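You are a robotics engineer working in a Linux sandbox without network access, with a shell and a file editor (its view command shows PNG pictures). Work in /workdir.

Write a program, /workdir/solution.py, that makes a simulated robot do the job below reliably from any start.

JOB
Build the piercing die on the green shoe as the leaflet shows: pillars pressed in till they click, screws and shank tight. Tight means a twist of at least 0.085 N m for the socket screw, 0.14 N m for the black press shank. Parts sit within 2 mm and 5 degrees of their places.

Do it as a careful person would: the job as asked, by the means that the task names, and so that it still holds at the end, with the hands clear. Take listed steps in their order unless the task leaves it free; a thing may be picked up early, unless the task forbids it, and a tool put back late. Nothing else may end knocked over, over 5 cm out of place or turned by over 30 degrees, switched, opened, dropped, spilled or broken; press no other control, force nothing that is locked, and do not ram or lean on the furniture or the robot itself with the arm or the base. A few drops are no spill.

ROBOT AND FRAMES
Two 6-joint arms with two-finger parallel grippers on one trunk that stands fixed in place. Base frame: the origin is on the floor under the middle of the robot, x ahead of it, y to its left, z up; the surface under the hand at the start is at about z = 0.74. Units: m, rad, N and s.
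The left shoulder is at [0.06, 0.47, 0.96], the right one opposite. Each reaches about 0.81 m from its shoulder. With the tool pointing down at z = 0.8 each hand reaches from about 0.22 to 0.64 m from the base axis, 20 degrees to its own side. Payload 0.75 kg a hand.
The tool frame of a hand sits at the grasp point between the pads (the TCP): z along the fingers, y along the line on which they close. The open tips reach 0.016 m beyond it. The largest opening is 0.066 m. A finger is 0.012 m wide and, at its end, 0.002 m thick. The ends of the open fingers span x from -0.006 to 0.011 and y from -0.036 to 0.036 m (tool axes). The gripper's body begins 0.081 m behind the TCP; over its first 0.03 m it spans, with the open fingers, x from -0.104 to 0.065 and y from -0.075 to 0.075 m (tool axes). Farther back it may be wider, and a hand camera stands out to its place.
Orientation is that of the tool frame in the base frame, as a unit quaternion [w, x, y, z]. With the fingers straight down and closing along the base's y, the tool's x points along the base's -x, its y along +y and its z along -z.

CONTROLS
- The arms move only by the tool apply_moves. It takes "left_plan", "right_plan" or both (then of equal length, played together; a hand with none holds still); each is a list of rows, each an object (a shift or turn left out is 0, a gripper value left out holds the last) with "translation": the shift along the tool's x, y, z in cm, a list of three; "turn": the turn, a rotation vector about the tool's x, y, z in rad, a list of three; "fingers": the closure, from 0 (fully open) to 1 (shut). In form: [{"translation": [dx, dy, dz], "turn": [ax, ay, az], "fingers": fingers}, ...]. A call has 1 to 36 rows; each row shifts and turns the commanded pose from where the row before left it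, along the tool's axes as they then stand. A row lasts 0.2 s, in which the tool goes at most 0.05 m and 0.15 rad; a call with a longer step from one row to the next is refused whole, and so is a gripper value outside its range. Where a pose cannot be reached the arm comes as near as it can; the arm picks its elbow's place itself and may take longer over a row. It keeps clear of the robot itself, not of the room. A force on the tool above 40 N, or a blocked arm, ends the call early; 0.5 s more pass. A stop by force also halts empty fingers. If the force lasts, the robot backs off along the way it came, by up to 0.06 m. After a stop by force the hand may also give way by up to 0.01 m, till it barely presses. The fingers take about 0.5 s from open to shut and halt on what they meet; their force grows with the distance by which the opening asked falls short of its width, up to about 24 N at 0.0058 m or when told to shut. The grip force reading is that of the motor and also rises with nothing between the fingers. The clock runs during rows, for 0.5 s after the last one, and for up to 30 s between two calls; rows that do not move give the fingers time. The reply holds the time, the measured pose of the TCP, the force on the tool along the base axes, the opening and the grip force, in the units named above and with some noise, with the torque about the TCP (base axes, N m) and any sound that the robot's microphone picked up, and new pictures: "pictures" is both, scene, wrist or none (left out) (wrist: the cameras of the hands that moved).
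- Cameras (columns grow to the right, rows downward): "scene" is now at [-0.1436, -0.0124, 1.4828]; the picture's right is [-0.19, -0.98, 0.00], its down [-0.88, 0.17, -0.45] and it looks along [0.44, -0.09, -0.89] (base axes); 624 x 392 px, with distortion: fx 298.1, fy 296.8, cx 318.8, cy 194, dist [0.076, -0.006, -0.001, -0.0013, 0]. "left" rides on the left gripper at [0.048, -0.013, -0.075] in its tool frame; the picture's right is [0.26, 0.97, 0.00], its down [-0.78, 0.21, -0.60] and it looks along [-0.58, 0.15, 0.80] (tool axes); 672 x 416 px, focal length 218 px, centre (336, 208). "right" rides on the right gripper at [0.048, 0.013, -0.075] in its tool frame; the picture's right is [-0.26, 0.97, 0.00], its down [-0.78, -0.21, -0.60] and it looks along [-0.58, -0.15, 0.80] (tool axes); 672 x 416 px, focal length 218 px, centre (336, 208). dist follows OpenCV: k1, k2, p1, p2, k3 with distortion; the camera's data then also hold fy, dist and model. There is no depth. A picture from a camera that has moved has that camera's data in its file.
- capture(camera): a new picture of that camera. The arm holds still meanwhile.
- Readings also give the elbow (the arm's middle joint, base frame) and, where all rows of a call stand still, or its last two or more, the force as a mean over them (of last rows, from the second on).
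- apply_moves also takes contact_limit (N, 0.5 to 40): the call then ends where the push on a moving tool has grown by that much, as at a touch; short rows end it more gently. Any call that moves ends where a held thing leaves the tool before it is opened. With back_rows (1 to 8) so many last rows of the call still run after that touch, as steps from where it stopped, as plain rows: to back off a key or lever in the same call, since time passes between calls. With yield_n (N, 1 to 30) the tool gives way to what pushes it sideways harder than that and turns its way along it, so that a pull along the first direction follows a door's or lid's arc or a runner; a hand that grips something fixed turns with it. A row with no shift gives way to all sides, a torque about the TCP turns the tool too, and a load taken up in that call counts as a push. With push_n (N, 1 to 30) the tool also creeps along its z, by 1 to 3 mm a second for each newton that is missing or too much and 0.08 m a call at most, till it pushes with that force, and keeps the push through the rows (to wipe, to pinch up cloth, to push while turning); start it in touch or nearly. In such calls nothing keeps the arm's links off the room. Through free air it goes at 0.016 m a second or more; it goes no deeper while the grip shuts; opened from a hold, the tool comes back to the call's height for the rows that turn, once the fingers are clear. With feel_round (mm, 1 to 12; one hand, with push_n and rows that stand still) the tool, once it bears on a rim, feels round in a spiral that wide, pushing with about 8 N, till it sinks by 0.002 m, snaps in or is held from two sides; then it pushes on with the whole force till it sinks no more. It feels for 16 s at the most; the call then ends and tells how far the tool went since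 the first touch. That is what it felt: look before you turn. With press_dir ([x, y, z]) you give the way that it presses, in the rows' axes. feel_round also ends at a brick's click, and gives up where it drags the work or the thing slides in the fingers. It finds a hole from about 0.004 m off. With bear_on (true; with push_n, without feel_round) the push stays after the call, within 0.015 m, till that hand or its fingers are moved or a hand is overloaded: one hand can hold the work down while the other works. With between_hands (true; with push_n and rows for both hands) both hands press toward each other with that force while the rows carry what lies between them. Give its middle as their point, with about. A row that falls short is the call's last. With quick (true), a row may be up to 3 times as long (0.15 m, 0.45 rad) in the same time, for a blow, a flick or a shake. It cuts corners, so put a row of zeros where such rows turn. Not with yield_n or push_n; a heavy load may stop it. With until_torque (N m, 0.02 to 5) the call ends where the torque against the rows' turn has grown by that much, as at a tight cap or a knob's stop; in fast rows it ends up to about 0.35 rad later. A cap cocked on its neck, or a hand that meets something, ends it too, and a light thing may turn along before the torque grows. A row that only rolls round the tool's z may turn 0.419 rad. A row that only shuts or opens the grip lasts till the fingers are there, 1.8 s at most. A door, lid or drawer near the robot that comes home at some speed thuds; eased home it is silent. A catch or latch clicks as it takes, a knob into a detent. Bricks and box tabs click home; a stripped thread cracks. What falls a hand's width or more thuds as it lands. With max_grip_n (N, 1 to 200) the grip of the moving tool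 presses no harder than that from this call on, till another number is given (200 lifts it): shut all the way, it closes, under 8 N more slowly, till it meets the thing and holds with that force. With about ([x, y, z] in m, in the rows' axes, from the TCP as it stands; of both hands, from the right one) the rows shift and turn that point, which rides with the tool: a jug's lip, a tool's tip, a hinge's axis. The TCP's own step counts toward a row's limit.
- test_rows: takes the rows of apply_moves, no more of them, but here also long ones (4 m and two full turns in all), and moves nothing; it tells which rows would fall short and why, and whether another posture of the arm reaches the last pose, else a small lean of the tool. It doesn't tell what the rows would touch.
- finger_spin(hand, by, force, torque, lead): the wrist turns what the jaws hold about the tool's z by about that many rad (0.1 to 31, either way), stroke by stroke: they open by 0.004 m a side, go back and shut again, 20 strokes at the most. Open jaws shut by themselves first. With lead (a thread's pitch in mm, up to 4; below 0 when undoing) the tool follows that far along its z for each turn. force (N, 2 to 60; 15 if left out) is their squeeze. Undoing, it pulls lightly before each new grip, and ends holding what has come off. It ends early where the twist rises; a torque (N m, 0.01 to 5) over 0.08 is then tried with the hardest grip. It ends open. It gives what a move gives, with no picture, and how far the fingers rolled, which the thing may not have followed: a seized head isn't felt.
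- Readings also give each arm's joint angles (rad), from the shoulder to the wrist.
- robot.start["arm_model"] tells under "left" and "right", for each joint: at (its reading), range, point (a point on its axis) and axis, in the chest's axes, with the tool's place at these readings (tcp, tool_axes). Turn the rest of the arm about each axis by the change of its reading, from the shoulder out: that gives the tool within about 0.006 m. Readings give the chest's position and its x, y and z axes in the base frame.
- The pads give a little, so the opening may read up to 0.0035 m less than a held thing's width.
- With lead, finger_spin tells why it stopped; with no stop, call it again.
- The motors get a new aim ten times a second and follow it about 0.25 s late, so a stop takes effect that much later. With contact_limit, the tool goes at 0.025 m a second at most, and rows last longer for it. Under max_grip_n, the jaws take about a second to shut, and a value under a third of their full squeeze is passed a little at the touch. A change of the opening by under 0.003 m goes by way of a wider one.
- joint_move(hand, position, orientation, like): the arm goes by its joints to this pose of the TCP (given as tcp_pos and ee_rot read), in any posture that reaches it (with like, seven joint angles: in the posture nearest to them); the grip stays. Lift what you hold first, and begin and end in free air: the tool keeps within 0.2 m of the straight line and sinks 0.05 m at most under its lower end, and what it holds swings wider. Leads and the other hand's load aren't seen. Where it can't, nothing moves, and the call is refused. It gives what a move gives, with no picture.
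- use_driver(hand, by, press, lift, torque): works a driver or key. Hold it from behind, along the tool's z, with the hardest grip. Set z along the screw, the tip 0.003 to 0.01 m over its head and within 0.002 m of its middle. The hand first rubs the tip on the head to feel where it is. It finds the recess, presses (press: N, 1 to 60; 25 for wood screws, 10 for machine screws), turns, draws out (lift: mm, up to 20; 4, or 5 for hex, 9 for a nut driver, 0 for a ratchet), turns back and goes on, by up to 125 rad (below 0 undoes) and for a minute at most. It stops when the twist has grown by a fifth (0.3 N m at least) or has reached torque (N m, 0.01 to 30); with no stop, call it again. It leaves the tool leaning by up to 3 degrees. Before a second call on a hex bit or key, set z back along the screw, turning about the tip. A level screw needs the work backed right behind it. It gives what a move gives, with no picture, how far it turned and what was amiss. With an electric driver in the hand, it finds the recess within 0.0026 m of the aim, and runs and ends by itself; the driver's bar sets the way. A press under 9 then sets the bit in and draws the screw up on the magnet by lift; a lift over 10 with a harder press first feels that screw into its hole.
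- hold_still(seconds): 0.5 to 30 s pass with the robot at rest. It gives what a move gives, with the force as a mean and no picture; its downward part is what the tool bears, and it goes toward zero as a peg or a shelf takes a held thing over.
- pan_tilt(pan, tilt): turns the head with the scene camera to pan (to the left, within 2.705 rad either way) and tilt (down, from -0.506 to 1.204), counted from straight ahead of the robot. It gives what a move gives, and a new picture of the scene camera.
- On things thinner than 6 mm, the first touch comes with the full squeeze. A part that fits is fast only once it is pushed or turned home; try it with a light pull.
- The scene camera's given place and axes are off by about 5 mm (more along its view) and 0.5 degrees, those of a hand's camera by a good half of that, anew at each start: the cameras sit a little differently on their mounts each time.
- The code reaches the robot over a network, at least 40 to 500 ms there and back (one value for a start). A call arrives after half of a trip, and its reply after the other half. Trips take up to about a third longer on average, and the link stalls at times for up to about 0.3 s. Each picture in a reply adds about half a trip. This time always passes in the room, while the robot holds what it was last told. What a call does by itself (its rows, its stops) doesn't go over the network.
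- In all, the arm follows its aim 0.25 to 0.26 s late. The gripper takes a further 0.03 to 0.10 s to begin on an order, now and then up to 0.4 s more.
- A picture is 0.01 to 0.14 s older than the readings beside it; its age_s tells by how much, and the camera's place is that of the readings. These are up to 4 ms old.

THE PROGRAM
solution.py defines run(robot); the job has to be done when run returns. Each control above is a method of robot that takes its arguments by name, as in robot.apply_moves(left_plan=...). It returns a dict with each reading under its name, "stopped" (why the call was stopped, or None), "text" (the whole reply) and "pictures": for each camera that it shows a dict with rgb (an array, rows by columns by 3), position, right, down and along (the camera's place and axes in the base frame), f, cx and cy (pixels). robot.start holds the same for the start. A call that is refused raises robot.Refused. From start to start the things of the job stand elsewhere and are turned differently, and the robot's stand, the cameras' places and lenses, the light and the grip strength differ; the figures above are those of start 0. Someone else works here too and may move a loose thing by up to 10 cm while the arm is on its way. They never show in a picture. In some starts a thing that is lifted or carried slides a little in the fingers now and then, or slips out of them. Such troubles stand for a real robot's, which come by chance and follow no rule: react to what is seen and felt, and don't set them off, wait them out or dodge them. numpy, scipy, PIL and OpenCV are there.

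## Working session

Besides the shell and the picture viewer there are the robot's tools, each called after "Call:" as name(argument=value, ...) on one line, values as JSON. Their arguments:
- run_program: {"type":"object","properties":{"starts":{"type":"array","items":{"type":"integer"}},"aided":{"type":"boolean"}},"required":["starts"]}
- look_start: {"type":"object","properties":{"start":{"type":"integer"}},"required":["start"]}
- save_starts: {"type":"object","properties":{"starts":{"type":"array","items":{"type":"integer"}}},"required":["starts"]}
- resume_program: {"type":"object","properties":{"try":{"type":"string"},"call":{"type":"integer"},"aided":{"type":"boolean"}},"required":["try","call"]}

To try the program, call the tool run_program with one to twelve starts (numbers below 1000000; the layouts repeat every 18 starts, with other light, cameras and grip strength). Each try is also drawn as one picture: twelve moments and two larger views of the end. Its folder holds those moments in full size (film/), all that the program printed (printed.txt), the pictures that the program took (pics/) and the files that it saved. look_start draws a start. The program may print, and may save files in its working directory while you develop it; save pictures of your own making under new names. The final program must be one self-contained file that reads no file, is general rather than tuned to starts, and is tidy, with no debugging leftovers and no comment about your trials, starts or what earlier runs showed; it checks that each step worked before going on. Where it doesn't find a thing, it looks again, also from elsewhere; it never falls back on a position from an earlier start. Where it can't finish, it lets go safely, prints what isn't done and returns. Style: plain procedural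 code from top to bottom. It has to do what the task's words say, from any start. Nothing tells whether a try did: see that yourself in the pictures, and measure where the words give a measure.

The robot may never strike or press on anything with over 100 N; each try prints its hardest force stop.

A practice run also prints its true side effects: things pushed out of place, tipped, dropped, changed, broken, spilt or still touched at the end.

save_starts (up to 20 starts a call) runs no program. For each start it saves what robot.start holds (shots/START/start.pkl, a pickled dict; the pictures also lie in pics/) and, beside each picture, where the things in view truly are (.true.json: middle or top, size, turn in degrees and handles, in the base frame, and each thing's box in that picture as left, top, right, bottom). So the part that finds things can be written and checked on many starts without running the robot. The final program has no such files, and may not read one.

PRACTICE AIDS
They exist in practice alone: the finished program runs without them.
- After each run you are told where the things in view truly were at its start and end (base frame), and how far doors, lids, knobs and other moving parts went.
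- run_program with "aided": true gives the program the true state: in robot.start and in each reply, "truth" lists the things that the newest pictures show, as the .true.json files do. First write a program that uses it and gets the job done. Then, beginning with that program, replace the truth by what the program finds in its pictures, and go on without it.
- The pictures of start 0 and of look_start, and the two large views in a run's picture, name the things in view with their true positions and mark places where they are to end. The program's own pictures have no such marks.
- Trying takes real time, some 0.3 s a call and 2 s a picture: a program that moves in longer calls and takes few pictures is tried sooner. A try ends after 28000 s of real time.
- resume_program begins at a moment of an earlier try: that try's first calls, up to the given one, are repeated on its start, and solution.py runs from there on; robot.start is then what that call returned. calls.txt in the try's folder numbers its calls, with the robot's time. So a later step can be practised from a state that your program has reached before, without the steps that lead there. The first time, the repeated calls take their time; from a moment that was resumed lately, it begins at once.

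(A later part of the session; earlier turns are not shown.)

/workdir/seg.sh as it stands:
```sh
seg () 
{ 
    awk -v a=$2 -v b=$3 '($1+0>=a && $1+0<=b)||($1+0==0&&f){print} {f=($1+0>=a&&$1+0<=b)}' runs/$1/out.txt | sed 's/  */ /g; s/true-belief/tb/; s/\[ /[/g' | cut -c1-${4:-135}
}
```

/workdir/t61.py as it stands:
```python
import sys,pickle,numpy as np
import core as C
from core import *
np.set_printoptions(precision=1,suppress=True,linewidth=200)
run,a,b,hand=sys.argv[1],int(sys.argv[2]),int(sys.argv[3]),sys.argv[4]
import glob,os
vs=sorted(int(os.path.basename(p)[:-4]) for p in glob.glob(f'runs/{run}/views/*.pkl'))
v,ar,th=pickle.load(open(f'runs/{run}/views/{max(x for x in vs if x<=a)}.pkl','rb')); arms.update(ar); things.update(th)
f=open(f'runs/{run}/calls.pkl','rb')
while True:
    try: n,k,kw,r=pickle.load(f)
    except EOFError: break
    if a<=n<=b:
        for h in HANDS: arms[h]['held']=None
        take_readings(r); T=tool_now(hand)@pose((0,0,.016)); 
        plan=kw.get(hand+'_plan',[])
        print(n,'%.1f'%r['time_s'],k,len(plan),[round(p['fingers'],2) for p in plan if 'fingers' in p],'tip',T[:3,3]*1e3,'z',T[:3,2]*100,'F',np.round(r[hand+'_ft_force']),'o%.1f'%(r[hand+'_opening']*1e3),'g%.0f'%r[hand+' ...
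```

View /workdir/v/end0.png

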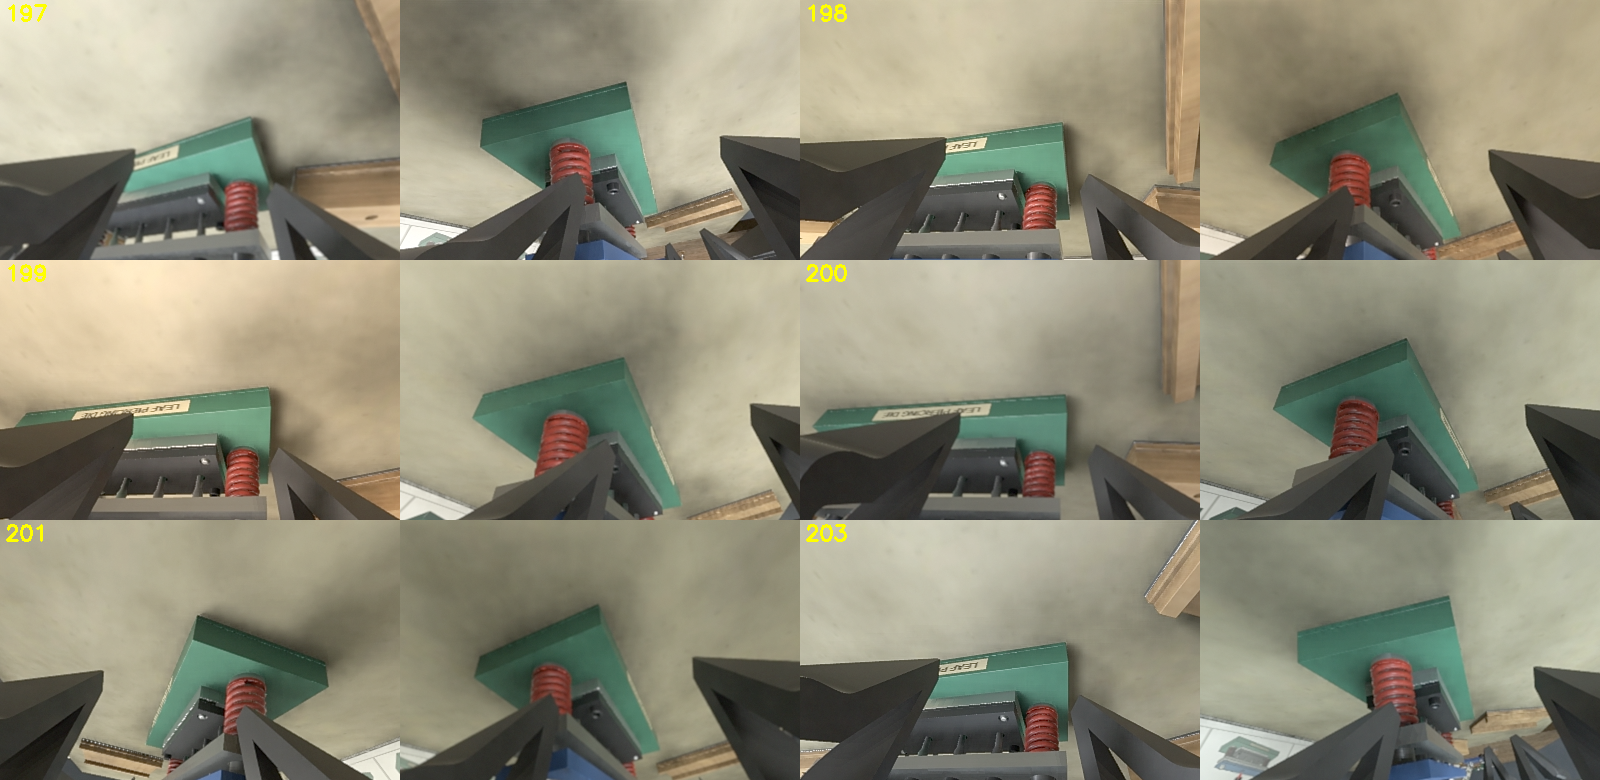

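View /workdir/v/end1.png

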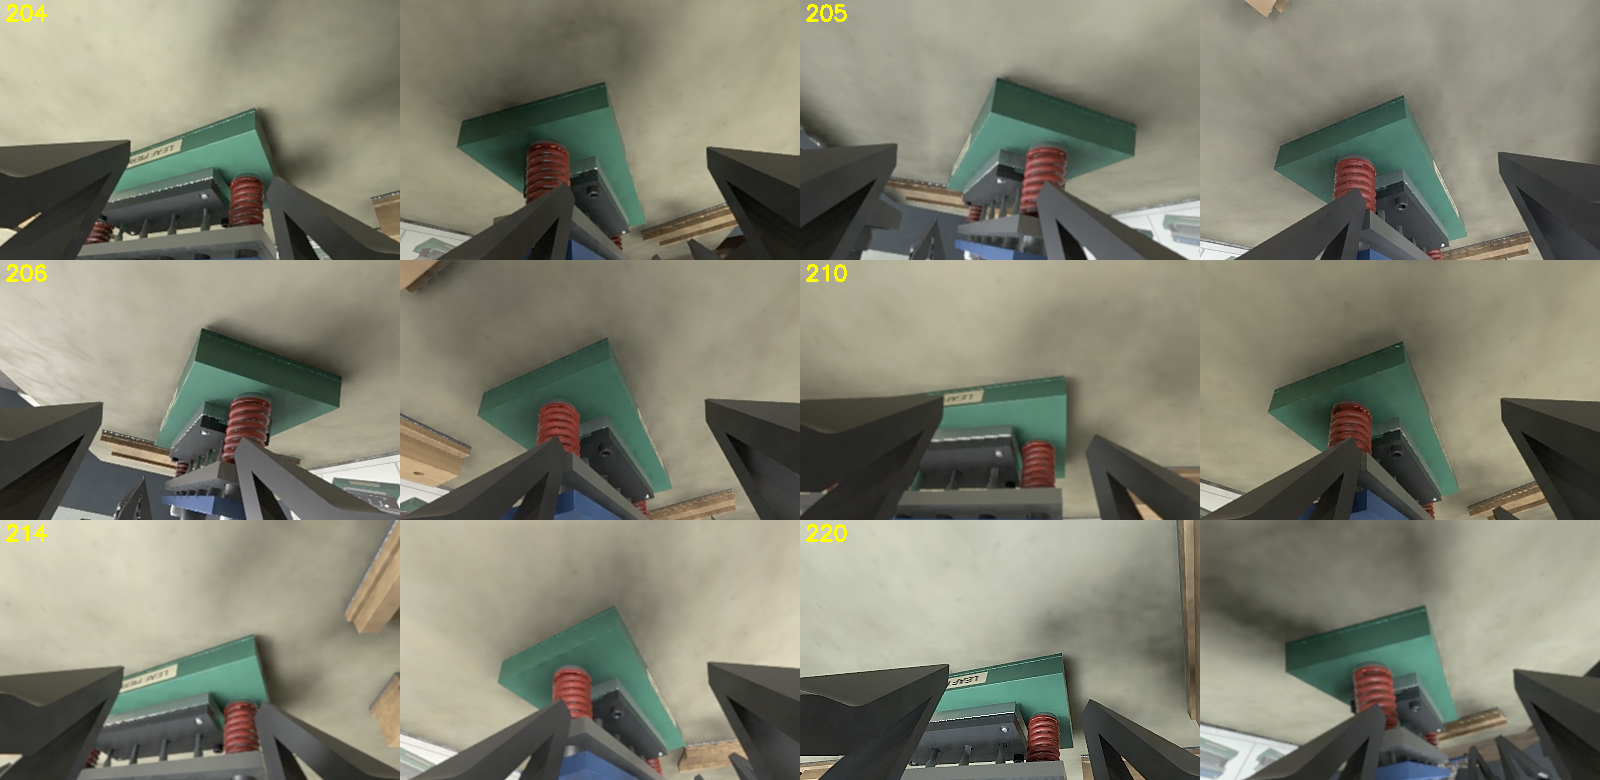

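```bash
cd /workdir && cat > t92.py <<'EOF'
import sys,glob,cv2,numpy as np
ims=[]
for d in sorted(glob.glob(f'runs/{sys.argv[1]}_start*')):
    im=cv2.imread(sorted(glob.glob(f'{d}/film/11_*.png'))[0]); b,g,r=im.astype(int).transpose(2,0,1)
    m=((g>r+25)&(g>b+5)); m[:,:200]=0; ys,xs=np.nonzero(m); cx=int(np.clip(np.median(xs),190,434)); cy=int(np.median(ys))
    im=cv2.resize(im[cy-70:cy+90,cx-190:cx+190],None,fx=1.4,fy=1.4,interpolation=cv2.INTER_CUBIC); im=(255*(im/255.)**.8).astype(np.uint8); cv2.putText(im,d[-3:],(5,20),0,.7,(0,255,255),2); ims.append(im)
while len(ims)%3: ims.append(ims[0]*0)
cv2.imwrite('v/a.png',np.vstack([np.hstack(ims[i:i+3]) for i in range(0,len(ims),3)]))
EOF
python t92.py 051
```

```text
(no output)
```

View /workdir/v/a.png

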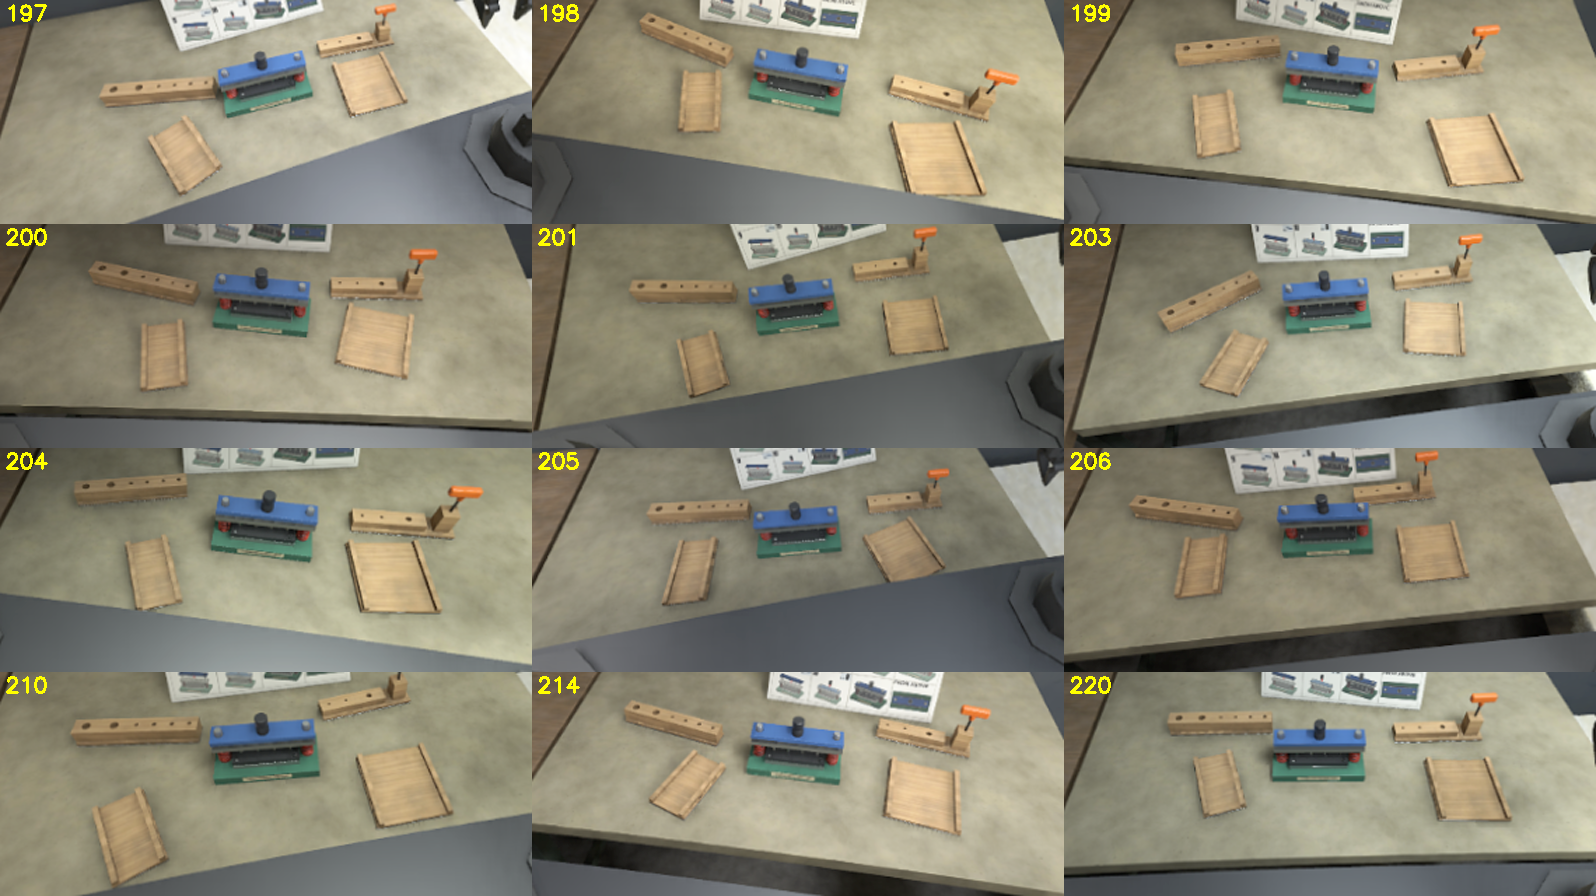

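```bash
cd /workdir && cat tq.py; cat exp_tw.py | head -40
```

```text
import sys,glob,re
for d in sorted(glob.glob(f'runs/{sys.argv[1]}_start*')):
    cur=None
    for l in open(d+'/out.txt'):
        if re.search(r'\d  +screw_down',l): print(d[5:],l.split()[0],' '.join(l.split()[2:5]))
        if re.search(r'\d +tighten',l): cur=[]
        m=re.search(r'roll (\S+) \[(.*?)\].*tz(\S+) o(\S+)',l)
        if m and cur is not None: cur.append('%02.0f/%s'%(float(m.group(3))*100,m.group(4)[-3:].replace('.','')))
        if '= tighten' in l: print('   ',' '.join(cur),l.split()[-1][0]); cur=None
import sys; sys.path.insert(0,'/workdir')
import harness
from harness import *
def run(robot):
    osd=C.screw_down
    def sd(name,seat,length):
        hand='right'
        osd(name,seat,length)
        P('AIR')
        C.roll(hand,-2.0); o=[]
        for k in range(16):
            q=arms[hand]['q']-[0,0,0,0,0,.22*SIDE[hand]]; o.append([C.follow({hand:[q]},touching=True)[hand+'_wrist_torque'][2]]+[link['robot'].hold_still(seconds=.5)[hand+'_wrist_torque'][2] for _ in range(2)])
        P((np.array(o)*100).round().astype(int).tolist())
        for depth in (4,3,5):
            tips=carry(on_die(seat),(0,0,things[name]['size'][2]-depth*MM))
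            T=tool_pose(tips+[0,0,.016],bearing(hand,tips)+1.5,0)
            C.travel(hand,raised(T,.02),.022); C.move(hand,raised(T,.002),.3); C.centre_on(hand,tips,0); C.stay(hand,fingers=0); o=[]
            for k in range(22):
                q=arms[hand]['q']-[0,0,0,0,0,.07*SIDE[hand]]; r=C.follow({hand:[q]},touching=True); o.append('%d/%.1f'%(round(r[hand+'_wrist_torque'][2]*100),r[hand+'_opening']*1e3))
            P('FINE',depth,*o); C.withdraw(hand,.022,stand_off(name))
        tips=carry(on_die(seat),(0,0,things[name]['size'][2]-4*MM)); T=tool_pose(tips+[0,0,.016],bearing(hand,tips),0)
        C.travel(hand,raised(T,.02),.022); C.move(hand,raised(T,.002),.3); C.centre_on(hand,tips,0)
        for tq in (.085,.12):
            r=link['robot'].finger_spin(hand=hand,by=1.0,torque=tq,lead=1.0); P('SPIN',tq,[l for l in r['text'].split('\n') if not l.startswith(('left','right_','chest','head','truth'))])
    C.screw_down=sd
    harness.go(robot,resume=('041_start161',217),until=4)
```

```bash
cd /workdir && . seg.sh; awk '/screw_down screw/{c++} c==1 && /roll|tighten/' runs/050_start188/out.txt | sed 's/  */ /g' | cut -c1-110 | head -70; python t61.py 050_start188 250 252 right
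```

```text
 161 396 roll 2.59 [-57.1 20.5 49.5] tilt 0.4 F[-1. -0. 3.] tz-0.01 o8.4 
 162 400 roll -2.58 [-58.1 19.3 48.1] tilt 0.1 F[-6. 5. 2.] tz-0.02 o21.4 
 164 405 roll 2.59 [-57.2 20.5 47.4] tilt 0.4 F[-6. 5. 1.] tz0.06 o8.9 
 165 410 roll -2.59 [-56.6 21.8 47.1] tilt 0.8 F[ 3. -4. 2.] tz-0.05 o22.7 
 166 414 roll 2.59 [-56.8 21.8 46.1] tilt 0.7 F[ 5. -4. 1.] tz0.04 o8.7 
 167 418 roll -2.59 [-56.9 21. 46.6] tilt 0.4 F[-4. 4. 2.] tz0.04 o22.6 
 168 422 roll 2.59 [-57. 21.6 45.8] tilt 0.6 F[ 0. -0. -0.] tz0.02 o8.6 
 169 426 roll -2.58 [-57.1 20.5 45.5] tilt 0.5 F[ 1. -0. 0.] tz0.01 o21.5 
 170 431 roll 2.60 [-56.9 20.4 45. ] tilt 0.5 F[-5. 5. -0.] tz0.01 o8.4 
 171 435 roll -2.59 [-57.4 20. 44.7] tilt 0.4 F[-0. 2. 0.] tz0.04 o21.8 
 174 440 roll 2.59 [-57.1 20.2 45.1] tilt 0.4 F[-4. 4. 0.] tz0.05 o8.9 
 175 445 roll -2.58 [-57.6 19.9 44.9] tilt 0.3 F[-2. 3. 0.] tz0.04 o21.8 
 180 452 roll 2.01 [-57.1 20.4 45.6] tilt 0.2 F[ 1. -0. 0.] tz0.09 o9.0 
 181 455 roll -2.59 [-57.9 19.6 44.8] tilt 0.2 F[ 0. -1. 1.] tz0.00 o21.8 
 182 456 tighten left screw 2 [0.4 0.1 0.8] 210.0
 183 457 roll -2.58 [-56.5 20.7 44.4] tilt 0.4 F[-4. 4. 0.] tz-0.03 o8.2
 184 458 roll -2.37 [-56.7 20.7 44.4] tilt 0.3 F[ 0. -2. -0.] tz0.09 o8.2
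 185 459 roll -2.16 [-56.7 20.5 44.4] tilt 0.3 F[-2. 0. -0.] tz0.08 o8.2
 186 460 roll -1.94 [-56.9 20.5 44.3] tilt 0.2 F[-0. -3. -0.] tz0.05 o8.2
 187 461 roll -1.73 [-56.9 20.6 44.3] tilt 0.3 F[ 3. -7. 0.] tz0.09 o8.2
 188 462 roll -1.52 [-56.9 20.7 44.2] tilt 0.4 F[ 0. -4. 0.] tz0.12 o8.1
 189 463 roll -1.31 [-56.9 20.6 44.2] tilt 0.6 F[ 2. -6. 0.] tz0.11 o8.1
 190 464 roll -1.10 [-56.9 20.7 44.2] tilt 0.8 F[-1. -2. 2.] tz0.07 o8.1
 191 465 roll -0.88 [-56.9 20.8 44.1] tilt 0.8 F[ 0. -2. 2.] tz0.11 o8.1
 192 466 roll -0.67 [-56.9 20.8 44.1] tilt 0.8 F[-5. 3. 2.] tz0.13 o8.1
 193 467 roll -0.46 [-56.8 21.1 44.1] tilt 0.9 F[-3. 2. 2.] tz0.09 o8.1
 194 468 roll -0.25 [-56.5 21.5 44.1] tilt 0.9 F[-7. 5. -0.] tz0.11 o8.2
 195 469 roll -0.04 [-56.2 21.9 44.5] tilt 1.0 F[-4. 2. 1.] tz0.16 o9.0
 195 469 = tighten True
 198 475 roll -2.57 [-54.8 22.1 46.2] tilt 0.6 F[ 1. -1. 1.] tz0.00 o21.8 
 199 475 tighten left screw 2 [0.4 0.1 0.8] 210.0
 200 477 roll -2.57 [-57.1 20.7 44.2] tilt 0.4 F[ 3. -5. 3.] tz-0.02 o8.7
 201 478 roll -2.35 [-58.1 20.6 44.2] tilt 0.4 F[-0. -1. 1.] tz0.12 o8.7
 202 479 roll -2.14 [-58.6 21. 44.2] tilt 0.6 F[ 5. -6. 1.] tz0.19 o8.9
 203 480 roll -1.93 [-59.4 21.7 44.1] tilt 0.8 F[ 2. 1. -0.] tz0.16 o9.0
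 204 481 roll -1.71 [-59.5 22.4 44.1] tilt 0.6 F[-4. 4. 0.] tz0.12 o8.9
 205 482 roll -1.49 [-58.3 22.6 44.2] tilt 0.5 F[-1. 4. -0.] tz0.00 o8.8
 206 483 roll -1.28 [-57.8 22.4 44.1] tilt 0.4 F[ 6. -6. 4.] tz0.07 o8.8
 207 484 roll -1.06 [-57.6 22.5 44.1] tilt 0.5 F[ 2. -3. 0.] tz0.16 o8.8
 208 485 roll -0.84 [-57.1 22.3 44.1] tilt 0.6 F[ 1. -3. 2.] tz0.01 o8.9
 209 486 roll -0.62 [-56.7 22.5 44.1] tilt 0.7 F[-6. 6. -1.] tz0.01 o8.8
 210 487 roll -0.41 [-56.4 22.4 44.3] tilt 0.7 F[-3. 3. 3.] tz0.14 o8.3
 211 488 roll -0.19 [-56. 22.2 44.3] tilt 0.7 F[-3. 2. 2.] tz0.05 o8.3
 212 489 roll 0.03 [-55.4 22. 44.2] tilt 0.8 F[-0. 1. 0.] tz0.05 o9.0
 213 490 roll 0.25 [-54.9 21.6 44.2] tilt 0.9 F[ 3. -4. 2.] tz0.05 o9.1
 214 491 roll 0.47 [-54.8 21.5 44.2] tilt 0.9 F[ 1. -2. 0.] tz-0.03 o9.0
 215 492 roll 0.69 [-55. 20.5 44.3] tilt 0.8 F[ 1. -1. 1.] tz0.12 o8.7
 216 493 roll 0.91 [-54.8 20.2 44.3] tilt 0.9 F[ 1. -2. 1.] tz0.05 o8.7
 217 494 roll 1.12 [-56. 20. 44.1] tilt 0.6 F[-2. 2. -0.] tz0.19 o8.9
 217 494 = tighten True
 222 501 roll -2.45 [-57.9 19.6 44. ] tilt 0.3 F[-2. 4. -0.] tz-0.07 o21.9 
 223 502 tighten left screw 2 [0.4 0.1 0.8] 210.0
 224 503 roll -2.45 [-56.4 20.7 44.6] tilt 0.3 F[-6. 6. -0.] tz0.01 o8.7
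 225 504 roll -2.24 [-57.1 20.4 44.8] tilt 0.2 F[-8. 7. 0.] tz0.13 o8.7
 226 505 roll -2.02 [-57.7 20.4 45.2] tilt 0.4 F[-5. 6. 0.] tz0.14 o9.1
 227 506 roll -1.80 [-58.5 21.6 45.2] tilt 0.5 F[ 3. -6. -0.] tz0.06 o9.2
 228 507 roll -1.58 [-59.1 22.4 45.4] tilt 0.5 F[-0. 0. 0.] tz0.14 o9.1
 229 508 roll -1.36 [-58.6 22.9 45.8] tilt 0.3 F[-2. 4. 0.] tz-0.02 o8.1
 230 509 roll -1.15 [-58. 22.6 45.9] tilt 0.3 F[ 4. -4. -0.] tz0.15 o8.1
 231 510 roll -0.93 [-57.2 22.2 45.7] tilt 0.4 F[ 5. -6. 0.] tz0.12 o8.7
 232 511 roll -0.71 [-56.8 22.4 45.5] tilt 0.4 F[ 7. -7. 4.] tz0.09 o8.6
 233 512 roll -0.49 [-56.3 22.6 45.8] tilt 0.3 F[ 1. -0. 2.] tz-0.02 o8.6
 234 513 roll -0.27 [-55.8 22.6 45.8] tilt 0.4 F[ 5. -6. 4.] tz-0.07 o7.8
 235 514 roll -0.07 [-55.7 22.2 45.8] tilt 0.4 F[-1. 0. 0.] tz0.20 o7.8
 236 515 roll 0.14 [-54.9 22.1 45.8] tilt 0.5 F[ 1. -1. -0.] tz0.19 o8.9
 236 515 = tighten True
 239 519 roll -2.39 [-58.9 19.4 43.8] tilt 0.5 F[-1. 1. -1.] tz-0.04 o21.4 
 241 521 tighten left screw 2 [0.4 0.1 0.8] 210.0
 242 522 roll -2.39 [-56.8 20.6 44.3] tilt 0.3 F[ 2. -3. 2.] tz0.00 o8.5
 243 523 roll -2.17 [-57.8 20.5 44.3] tilt 0.3 F[-1. 1. -3.] tz0.11 o8.5
250 537.7 apply_moves 0 [] tip [ 249.8 -479.7 1014.1] z [  -0.1    0.2 -100. ] F [-1. -0. -0.] o65.8 g0 q  
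251 541.6 apply_moves 0 [] tip [ 249.8 -479.7 1014.1] z [  -0.1    0.2 -100. ] F [-1. -0. -1.] o65.8 g0 q  
252 542.8 apply_moves 0 [] tip [ 249.8 -479.7 1014.1] z [  -0.1    0.2 -100. ] F [-0.  1. -0.] o65.8 g0 q  
```

```bash
cd /workdir && cmp solution.py core.py && cmp solution.py v/core_051.py && wc -l solution.py && python -m py_compile solution.py && echo ok && grep -nE "open\(|pickle|truth|imwrite|np\.save|np\.load|start [0-9]|trial|debug|TODO" solution.py | head -20; ls
```

```text
2150 solution.py
ok
1457:    trials = [(0.7, 1, 0), (2.5, 4, 0), (7, 14, 0)] + [(5, 10, angle) for angle in (-25, 25, -50, 50, -75, 75)]
1459:    for slide, swivel, angle in trials:
__pycache__
an1.py
an2.py
an3.py
an4.py
an5.py
an6.py
band.py
build.py
cl.py
core.py
crop.py
dev.py
e1.py
e10.py
e11.py
e12.py
e13.py
e14.py
e15.py
e16.py
e17.py
e18.py
e19.py
e2.py
e20.py
e21.py
e22.py
e23.py
e24.py
e25.py
e3.py
e4.py
e5.py
e6.py
e7.py
e8.py
e9.py
ed.py
ev.sh
exp_punch.py
exp_shank.py
exp_tw.py
fd.py
harness.py
kin0.py
lay.py
lost.py
lv.py
mont.py
pics
plan18.py
runs
seg.sh
sh.sh
shots
show.py
shx.sh
sl.py
sl2.py
sm.py
solution.py
src
start0
stub.py
t1.py
t10.py
t11.py
t12.py
t13.py
t14.py
t15.py
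t16.py
t17.py
t18.py
t19.py
t2.py
t20.py
t21.py
t22.py
t23.py
t24.py
t25.py
t26.py
t27.py
t28.py
t29.py
t3.py
t30.py
t31.py
t32.py
t33.py
t34.py
t35.py
t36.py
t37.py
t38.py
t39.py
t4.py
t40.py
t41.py
t42.py
t43.py
t44.py
t45.py
t46.py
t47.py
t48.py
t49.py
t5.py
t50.py
t51.py
t52.py
t53.py
t54.py
t55.py
t56.py
t57.py
t58.py
t59.py
t6.py
t60.py
t61.py
t62.py
t63.py
t64.py
t65.py
t66.py
t67.py
t68.py
t69.py
t7.py
t70.py
t71.py
t72.py
t73.py
t74.py
t75.py
t76.py
t77.py
t78.py
t79.py
t8.py
t80.py
t81.py
t82.py
t83.py
t84.py
t85.py
t86.py
t87.py
t88.py
t89.py
t9.py
t90.py
t91.py
t92.py
tq.py
v
vis0.py
vis1.py
vw.py
xl.py
xlib.py
```

```bash
cd /workdir && sed -n 1,420p solution.py
```

```text
"""Build the piercing die on the green shoe, in the order of its leaflet."""
import itertools
import re

import cv2
import numpy as np
from scipy.spatial.transform import Rotation

cv2.setNumThreads(1)
MM = 1e-3
DEG = np.pi / 180
TABLE = 0.74
HANDS = ("left", "right")
SIDE = {"left": 1, "right": -1}

link = {}       # the robot
arms = {}       # per hand: readings, servo lag, calibration and the part it holds
things = {}     # everything found on the table, by name


class Trouble(Exception):
    """A step did not work."""


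class Missing(Trouble):
    """A part is not where the map has it."""


# ---------------------------------------------------------------- poses

def pose(position=(0, 0, 0), turn=(0, 0, 0)):
    """A 4x4 pose from a position and a rotation vector."""
    T = np.eye(4)
    T[:3, :3] = cv2.Rodrigues(np.array(turn, float))[0]
    T[:3, 3] = position
    return T


def turn_of(R):
    """The rotation vector of a pose or rotation matrix, exact for small turns."""
    axis = np.array([R[2, 1] - R[1, 2], R[0, 2] - R[2, 0], R[1, 0] - R[0, 1]]) / 2
    sine = np.linalg.norm(axis)
    return axis * np.arctan2(sine, (np.trace(R[:3, :3]) - 1) / 2) / max(sine, 1e-12)


def twist(T):
    return np.r_[T[:3, 3], turn_of(T)]


def nudge(d):
    return pose(d[:3], d[3:])


def inv(T):
    out = np.eye(4)
    out[:3, :3] = T[:3, :3].T
    out[:3, 3] = -T[:3, :3].T @ T[:3, 3]
    return out


def carry(T, points):
    return np.asarray(points) @ T[:3, :3].T + T[:3, 3]


def about_z(angle, position=(0, 0, 0)):
    c, s = np.cos(angle), np.sin(angle)
    return np.array([[c, -s, 0, position[0]], [s, c, 0, position[1]], [0, 0, 1, position[2]], [0, 0, 0, 1.0]])


def about_y(angle, position=(0, 0, 0)):
    c, s = np.cos(angle), np.sin(angle)
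    return np.array([[c, 0, s, position[0]], [0, 1, 0, position[1]], [-s, 0, c, position[2]], [0, 0, 0, 1.0]])


def raised(T, height):
    return about_z(0, (0, 0, height)) @ T


def heading(T):
    return np.arctan2(T[1, 0], T[0, 0])


def tool_pose(position, yaw, lean):
    """Fingers down, leaning toward the direction yaw; with a lean above 0 the camera is underneath."""
    return about_z(yaw, position) @ about_y(np.pi - lean)


# ---------------------------------------------------------------- the arms

SHOULDER = {hand: np.array([0.06, 0.47 * SIDE[hand], 0.96]) for hand in HANDS}
UPPER_ARM = np.array([0.05955, 0, 0.3])
FOREARM, HAND_LENGTH = 0.3, 0.1997
REACH = 0.589
JOINT_LOW = np.array([-2.9, -1.7, 0.1, -2.2, 0.18, -2.99])
JOINT_HIGH = np.array([2.9, 1.215, 3.0, 2.2, 2.1, 2.99])
PACE = np.array([0.075, 0.05, 0.06, 0.13, 0.13, 0.14])
OPEN = 0.066
EASY_LIFT = 11.0    # the moment that a shoulder raises with ease, in N m; it stalls at some 11.6


def forward(hand, q):
    """The tool's pose at joint angles q, and its Jacobian."""
    s = -SIDE[hand]
    base = about_z(s * q[0], SHOULDER[hand])
    upper = base @ about_y(q[1])
    fore = upper @ about_y(q[2], UPPER_ARM)
    roll = fore @ about_z(s * q[3], (0, 0, FOREARM))
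    bend = roll @ about_y(q[4])
    tool = bend @ about_z(s * q[5], (0, 0, HAND_LENGTH))
    axes = np.array([s * base[:3, 2], upper[:3, 1], fore[:3, 1], s * roll[:3, 2], bend[:3, 1], s * tool[:3, 2]])
    levers = tool[:3, 3] - np.array([link[:3, 3] for link in (base, upper, fore, roll, bend, tool)])
    return tool, np.vstack([np.cross(axes, levers).T, axes.T])


def wrist_of(hand, T):
    return T[:3, 3] - HAND_LENGTH * T[:3, 2] - SHOULDER[hand]


def bearing(hand, point):
    return np.arctan2(point[1] - SHOULDER[hand][1], point[0] - SHOULDER[hand][0])


def inverse(hand, T):
    """The joint readings at which the tool truly is at T, or as near as the arm reaches."""
    s, wrist = -SIDE[hand], wrist_of(hand, T)
    upper, kink = np.linalg.norm(UPPER_ARM), np.arctan2(UPPER_ARM[0], UPPER_ARM[2])
    far = min(np.linalg.norm(wrist), REACH + 0.004)
    elbow = np.arccos(np.clip((far ** 2 - upper ** 2 - FOREARM ** 2) / (2 * upper * FOREARM), -1, 1))
    swing = np.arctan2(wrist[1], wrist[0])
    lift = (np.arctan2(np.hypot(*wrist[:2]), wrist[2]) - kink
            - np.arctan2(FOREARM * np.sin(elbow), upper + FOREARM * np.cos(elbow)))
    M = (about_z(swing) @ about_y(lift + elbow + kink))[:3, :3].T @ T[:3, :3]
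    q = np.array([s * swing, lift, elbow + kink, s * np.arctan2(M[1, 2], M[0, 2]),
                  np.arccos(np.clip(M[2, 2], -1, 1)), s * np.arctan2(M[2, 1], -M[2, 0])])
    return np.clip(q - arms[hand]["offset"], JOINT_LOW - 0.05, JOINT_HIGH + 0.05)


def strain(hand, T):
    """How awkward a pose is for an arm; infinite where it cannot take it."""
    far = np.linalg.norm(wrist_of(hand, T))
    if far > REACH:
        return np.inf
    q = inverse(hand, T)
    if (q < JOINT_LOW).any() or (q > JOINT_HIGH).any():
        return np.inf
    beyond = np.maximum([(far - 0.55) / 0.03, (q[1] - 1.1) / 0.08, (0.7 - q[4]) / 0.25], 0)
    return beyond @ beyond + 0.3 * (q[3] / min(q[4], 1)) ** 2 + 0.1 * q[5] ** 2


def tool_now(hand):
    return forward(hand, arms[hand]["q"] + arms[hand]["offset"])[0]


def take_readings(reply):
    """Keep a reply's readings; the fine TCP reading sharpens the coarse joint angles."""
    for hand in HANDS:
        q = np.delete(reply[hand + "_joint angles"], 2)
        T, J = forward(hand, q)
        J = J[:3]
        q += J.T @ np.linalg.solve(J @ J.T + 0.004 * np.eye(3), reply[hand + "_tcp_pos"] - T[:3, 3])
        arms[hand].update(q=q, opening=reply[hand + "_opening"])
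        if arms[hand]["held"]:
            things[arms[hand]["held"]]["T"] = tool_now(hand) @ arms[hand]["grip"]


def moments(hand, q, mass):
    """The moments on the shoulder of the arm's own weight and of a mass in its hand."""
    T = forward(hand, q)[0]
    return (2.3 * np.sin(q[1] + 0.2) + 11.4 * np.hypot(*wrist_of(hand, T)[:2]),
            mass * 9.81 * np.hypot(*(T[:2, 3] - SHOULDER[hand][:2])))


def friction_band(hand, q):
    """Middle and half width of the band by which each joint trails its command."""
    held = arms[hand]["held"]
    weight, load = moments(hand, q, things[held]["mass"] if held else 0.0)
    middle = np.array([0, -3.6 * weight - 5.2 * load, -3.0 - 2.3 * load, 0, -1.0, 0])
    half = np.array([2.8, 9.5 + 1.5 * weight + 2.0 * load, 7.0, 2.8, 3.8, 3.2])
    return middle * 1e-3, half * 1e-3


def rows_between(A, B):
    """The rows for apply_moves that take the commanded pose from A to B."""
    step = twist(inv(A) @ B)
    if abs(step[:5]).max() < 1e-6 and abs(step[5]) < 0.419:
        return [{"turn": [0, 0, float(step[5])]}]
    count = int(max(np.linalg.norm(step[:3]) / 0.048, np.linalg.norm(step[3:]) / 0.145)) + 1
    shifts = [pose(turn=-step[3:] * k / count)[:3, :3] @ step[:3] * 100 / count for k in range(count)]
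    return [{"translation": shift.tolist(), "turn": (step[3:] / count).tolist()} for shift in shifts]


def commands_for(hand, path, relax, rub):
    """Joint commands that lead each joint by its friction band, so that the readings follow the path."""
    arm = arms[hand]
    middle, half = friction_band(hand, arm["q"])
    lead = np.clip((arm["lag"] - middle) / half, -1, 1)
    last, run, commands = arm["q"].copy(), np.zeros(6), []
    for q in path:
        step = np.where(abs(q - last) > 0.0006, q - last, 0)
        run = np.where(step * run < 0, step, run + step)
        lead = np.where(step != 0, np.sign(step), lead)
        last += step
        middle, half = friction_band(hand, q)
        commands.append(q + middle + lead * half + np.sign(step) * rub * np.array([0, 0, 0, 8, 5, 10]) * 1e-3)
    if relax:
        commands += [commands[-1], path[-1] + middle]
    return commands, run, middle + (not relax) * lead * half


def follow(paths, relax=False, touching=False, rub=0.0, fingers=None, **options):
    """Move one or both arms along paths of joint readings. Returns the last reply."""
    plans, ends = {}, {}
    for hand, path in paths.items():
        commands, run, lag = commands_for(hand, path, relax, rub)
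        poses = [forward(hand, q)[0] for q in [arms[hand]["q"] + arms[hand]["lag"]] + commands]
        plans[hand] = [row for A, B in zip(poses, poses[1:]) for row in rows_between(A, B)]
        ends[hand] = commands[-1], run, lag
        if fingers is not None:
            plans[hand].insert(0, {"fingers": float(np.clip(1 - fingers / OPEN, 0, 1))})
    count = max(len(plan) for plan in plans.values())
    before, heard = {hand: arms[hand]["q"] + arms[hand]["lag"] for hand in HANDS}, []
    for first in range(0, count, 36):
        rows = {hand + "_plan": (plan + [{}] * count)[first:min(first + 36, count)] for hand, plan in plans.items()}
        reply = link["robot"].apply_moves(**rows, **options)
        reply["cut"] = bool(reply["stopped"]) or "out of reach" in reply["text"]
        heard += re.findall(r"\b(snap|click|pop)", reply["text"])
        if reply["cut"]:
            break
    take_readings(reply)
    for hand, arm in arms.items():
        if heard and arm["held"] and kind_of(arm["held"]) == "pillar":
            things[arm["held"]]["clicked"] = heard[-1] != "pop"
        if hand not in paths:
            arm["lag"] = before[hand] - arm["q"]
        elif reply["cut"]:
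            arm["lag"] = friction_band(hand, arm["q"])[0]
        else:
            command, run, lag = ends[hand]
            arm["lag"] = command - arm["q"]
            if not touching:
                arm["lag"] += np.clip(abs(run) / 0.05, 0, 0.8) * np.clip(lag - arm["lag"], -0.015, 0.015)
    for arm in arms.values():
        if arm["held"] and arm["opening"] < 0.003:
            name, arm["held"] = arm["held"], None
            raise Missing(name + " slipped out of the fingers")
    return reply


def paced(postures, pace=1.0):
    """Rows along a line of postures that start and end gently, so that no joint falls behind the others."""
    way = np.r_[0, np.cumsum((abs(np.diff(postures, axis=0)) / PACE).max(1) + 1e-9)] / pace
    count = max(1, int(np.ceil(way[-1] + 3 if way[-1] > 4 else 4 * np.sqrt(way[-1]) - 1)))
    steps = np.minimum(np.minimum(np.arange(count) + 1, count - np.arange(count)), 4)
    at = np.cumsum(steps) / steps.sum() * way[-1]
    return list(np.transpose([np.interp(at, way, joint) for joint in np.transpose(postures)]))


def straight(hand, A, B, pace=1.0):
    """Joint readings along the straight line from tool pose A to tool pose B."""
    d = twist(inv(A) @ B)
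    return paced([inverse(hand, A @ nudge(d * share)) for share in np.linspace(0, 1, 9)], pace)


def move(hand, T, pace=0.6, **options):
    return follow({hand: straight(hand, tool_now(hand), T, pace)}, **options)


def reset_command(hand, T):
    """Go to T by the joints, after which the arm's command is known exactly. Returns whether the robot did so."""
    q = inverse(hand, T)
    q += friction_band(hand, q)[0]
    command = forward(hand, q)[0]
    x, y, z, w = Rotation.from_matrix(command[:3, :3]).as_quat()
    try:
        take_readings(link["robot"].joint_move(hand=hand, position=command[:3, 3].tolist(), orientation=[w, x, y, z],
                                               like=np.insert(q, 2, 0).tolist()))
    except link["robot"].Refused:
        return False
    arms[hand]["lag"] = q - arms[hand]["q"]
    return True


# ---------------------------------------------------------------- the parts

def slab(size, colour, holes=(), mass=0.0):
    """A flat thing: its size and holes (x, y, radius) in mm; the origin is under its middle."""
    size = np.array(size) * MM
    corners = np.array([(x, y, z) for x in (-0.5, 0.5) for y in (-0.5, 0.5) for z in (0, 1)]) * size
    return dict(size=size, holes=np.reshape(holes, (-1, 3)) * MM, hull=corners, colour=colour, mass=mass)


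def turned(sections, colour, mass=0.0, tip=0.0):
    """A round thing: its sections (radius, from, to) in mm above its foot; lying, its head end is tip degrees up."""
    sections = np.array(sections) * MM
    radius, length = sections[:, 0].max(), sections[:, 2].max()
    hull = [(r * np.cos(a), r * np.sin(a), z) for r, *ends in sections for z in ends for a in np.arange(8) * np.pi / 4]
    return dict(sections=sections, size=np.array([2 * radius, 2 * radius, length]), hull=np.array(hull),
                colour=colour, mass=mass, tip=tip * DEG)


def drilled(places, radius):
    return [(x, y, radius) for x, y in places]


PILLAR_HOLES = [(-83, 0), (83, 0)]
PUNCH_HOLES = [(-49.5, 0), (-16.5, 0), (16.5, 0), (49.5, 0)]
SCREW_HOLES = [(-57, 21), (57, -21)]
DOWELS = [(-57, -21), (57, 21)]
KINDS = {
    "shoe": slab((208, 96, 22), "green", drilled(PILLAR_HOLES, 8) + drilled(SCREW_HOLES, 2.9)),
    "die plate": slab((132, 56, 11), "steel", drilled(SCREW_HOLES + DOWELS, 3.2) + drilled(PUNCH_HOLES, 2.7), 0.6),
    "stripper": slab((132, 56, 10), "dark", drilled(SCREW_HOLES + DOWELS, 3.2) + drilled(PUNCH_HOLES, 2.9), 0.55),
    "punch plate": slab((198, 42, 10), "steel", drilled(PILLAR_HOLES, 8.45) + drilled(PUNCH_HOLES, 4.45), 0.6),
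    "blue plate": slab((198, 42, 10), "blue", drilled(PILLAR_HOLES, 8.4) + [(0, 0, 6)], 0.6),
    "screw": turned([(2.1, 0, 0.8), (2.75, 0.8, 28), (4.85, 28, 33.7)], "dark", 0.01, 4),
    "pillar": turned([(8, 0, 105), (12, 16.5, 20.5), (6.3, 105, 110)], "steel", 0.17, -2.6),
    "spring": turned([(12.9, 0, 46)], "red", 0.04),
    "punch": turned([(2.05, 0, 1), (2.15, 1, 19.8), (3.8, 19.8, 44), (6.3, 44, 53.8)], "steel", 0.02, 5),
    "shank": turned([(6, 0, 9.5), (12.4, 9.5, 48), (11, 10, 49.5)], "dark", 0.14),
    "dowel": turned([(3, 0, 22)], "steel"),
    "rack": slab((250, 34, 40), "wood"),
    "short rest": slab((92, 160, 20), "wood"),
    "long rest": slab((148, 160, 20), "wood"),
    "block": slab((150, 36, 26), "wood", [(-55, 0, 3.3), (-15, 0, 3.3), (40, 0, 6.3)]),
    "post": slab((33, 33, 60), "wood"),
    "key": turned([(3, 0, 22), (7, 22, 34)], "dark"),
    "handle": slab((62, 25, 26), "orange"),
    "leaflet": slab((430, 20, 300), "white"),
    "base": slab((360, 1400, 150), None),
}


def kind_of(name):
    return name.rstrip(" 1234")


def add_thing(name, T):
    things[name] = dict(KINDS[kind_of(name)], T=T)


def seat_at(x, y, z):
    return pose(np.array([x, y, z]) * MM)


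def join_die(name, seat):
    """From now on this thing moves with the shoe."""
    things[name].update(seat=seat, T=things["shoe"]["T"] @ seat)


def die():
    """The shoe and all that sits on it, as one thing."""
    return dict(T=things["shoe"]["T"], members=[thing for thing in things.values() if "seat" in thing])


def on_die(T):
    """A pose given on the die, in the base frame."""
    return things["shoe"]["T"] @ T


def move_die(T):
    """Set the die level on the table, with its highest seat where the pose T has it."""
    members = die()["members"]
    top = carry(T, (0, 0, max(thing["seat"][2, 3] for thing in members)))
    level = about_z(heading(T), (*top[:2], TABLE))
    for thing in members:
        thing["T"] = level @ thing["seat"]


def centre_of(thing):
    return carry(thing["T"], (0, 0, thing["size"][2] / 2))


def lying(thing, middle, yaw):
    """The pose of a round thing that lies on the table with its head toward yaw."""
    T = about_z(yaw, (*middle, 0)) @ about_y(np.pi / 2 - thing["tip"]) @ pose((0, 0, -thing["size"][2] / 2))
    return raised(T, TABLE - carry(T, thing["hull"])[:, 2].min())


def distance(thing, points):
    """About how far points are from a thing's surface; below 0 inside it."""
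    p = carry(inv(thing["T"]), points)
    if "sections" not in thing:
        return (abs(p - thing["size"] * [0, 0, 0.5]) - thing["size"] / 2).max(-1)
    out, z = np.hypot(p[..., 0], p[..., 1]), p[..., 2]
    gaps = [np.maximum(out - radius, np.maximum(low - z, z - high)) for radius, low, high in thing["sections"]]
    return np.min(gaps, 0)


# ---------------------------------------------------------------- seeing

CAMERA = {"left": pose((0.048, -0.013, -0.075), np.array([-31.13, -23.96, 72.4]) * DEG),
          "right": pose((0.048, 0.013, -0.075), np.array([-25.67, -33.38, 100.8]) * DEG)}
FINGER = np.array([(-5, 0, 16), (3, 8, 14), (8, 0, 16), (11, 33, -26), (8, 4, -23), (-30, 7, -53), (20, 14, -42),
                   (7, 42, -19), (6, 9, -41), (25, 31, -44), (29, 10, -70), (22, 25, -71), (-28, 31, -72)]) * MM
random = np.random.default_rng(0)


def camera_of(view):
    arm = arms[view["hand"]]
    return forward(view["hand"], view["q"] + arm["offset"])[0] @ arm["mount"]


def project(view, points):
    """Pixels of points given in the camera's frame."""
    return points[..., :2] / np.maximum(points[..., 2:], 1e-3) * view["f"] + view["centre"]


def free_pixels(view, margin=2):
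    """Where the picture is not covered by the hand's own fingers."""
    free = np.ones(view["rgb"].shape[:2], np.uint8)
    for side in (-1, 1):
        finger = (FINGER + [0, view["opening"] / 2, 0]) * [1, side, 1]
        corners = project(view, carry(inv(arms[view["hand"]]["mount"]), finger)).clip(-3000, 3000)
        for piece in (corners[:6], corners[4:]):
            cv2.fillConvexPoly(free, cv2.convexHull(piece.round().astype(np.int32)), 0)
    free[370:] = 0
    return cv2.erode(free, np.ones((2 * margin + 1,) * 2, np.uint8))


def ground_points(view, pixels, height):
```

```bash
cd /workdir && ls runs | tail -14; for d in runs/051_*; do echo "== $d"; cat $d/printed.txt | tail -12; done
```

```text
050_start196
050_start202
051_start197
051_start198
051_start199
051_start200
051_start201
051_start203
051_start204
051_start205
051_start206
051_start210
051_start214
051_start220
== runs/051_start197
punch plate slipped out of the fingers
The die is built.
== runs/051_start198
shank slipped out of the fingers
The die is built.
== runs/051_start199
die plate slipped out of the fingers
screw 2 does not go in
The die is built.
== runs/051_start200
The die is built.
== runs/051_start201
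The die is built.
== runs/051_start203
The die is built.
== runs/051_start204
pillar 2 has turned too far in the fingers
The die is built.
== runs/051_start205
The die is built.
== runs/051_start206
The die is built.
== runs/051_start210
spring 2 is no longer where it was
pillar 1 has turned too far in the fingers
The die is built.
== runs/051_start214
The die is built.
== runs/051_start220
The die is built.
```

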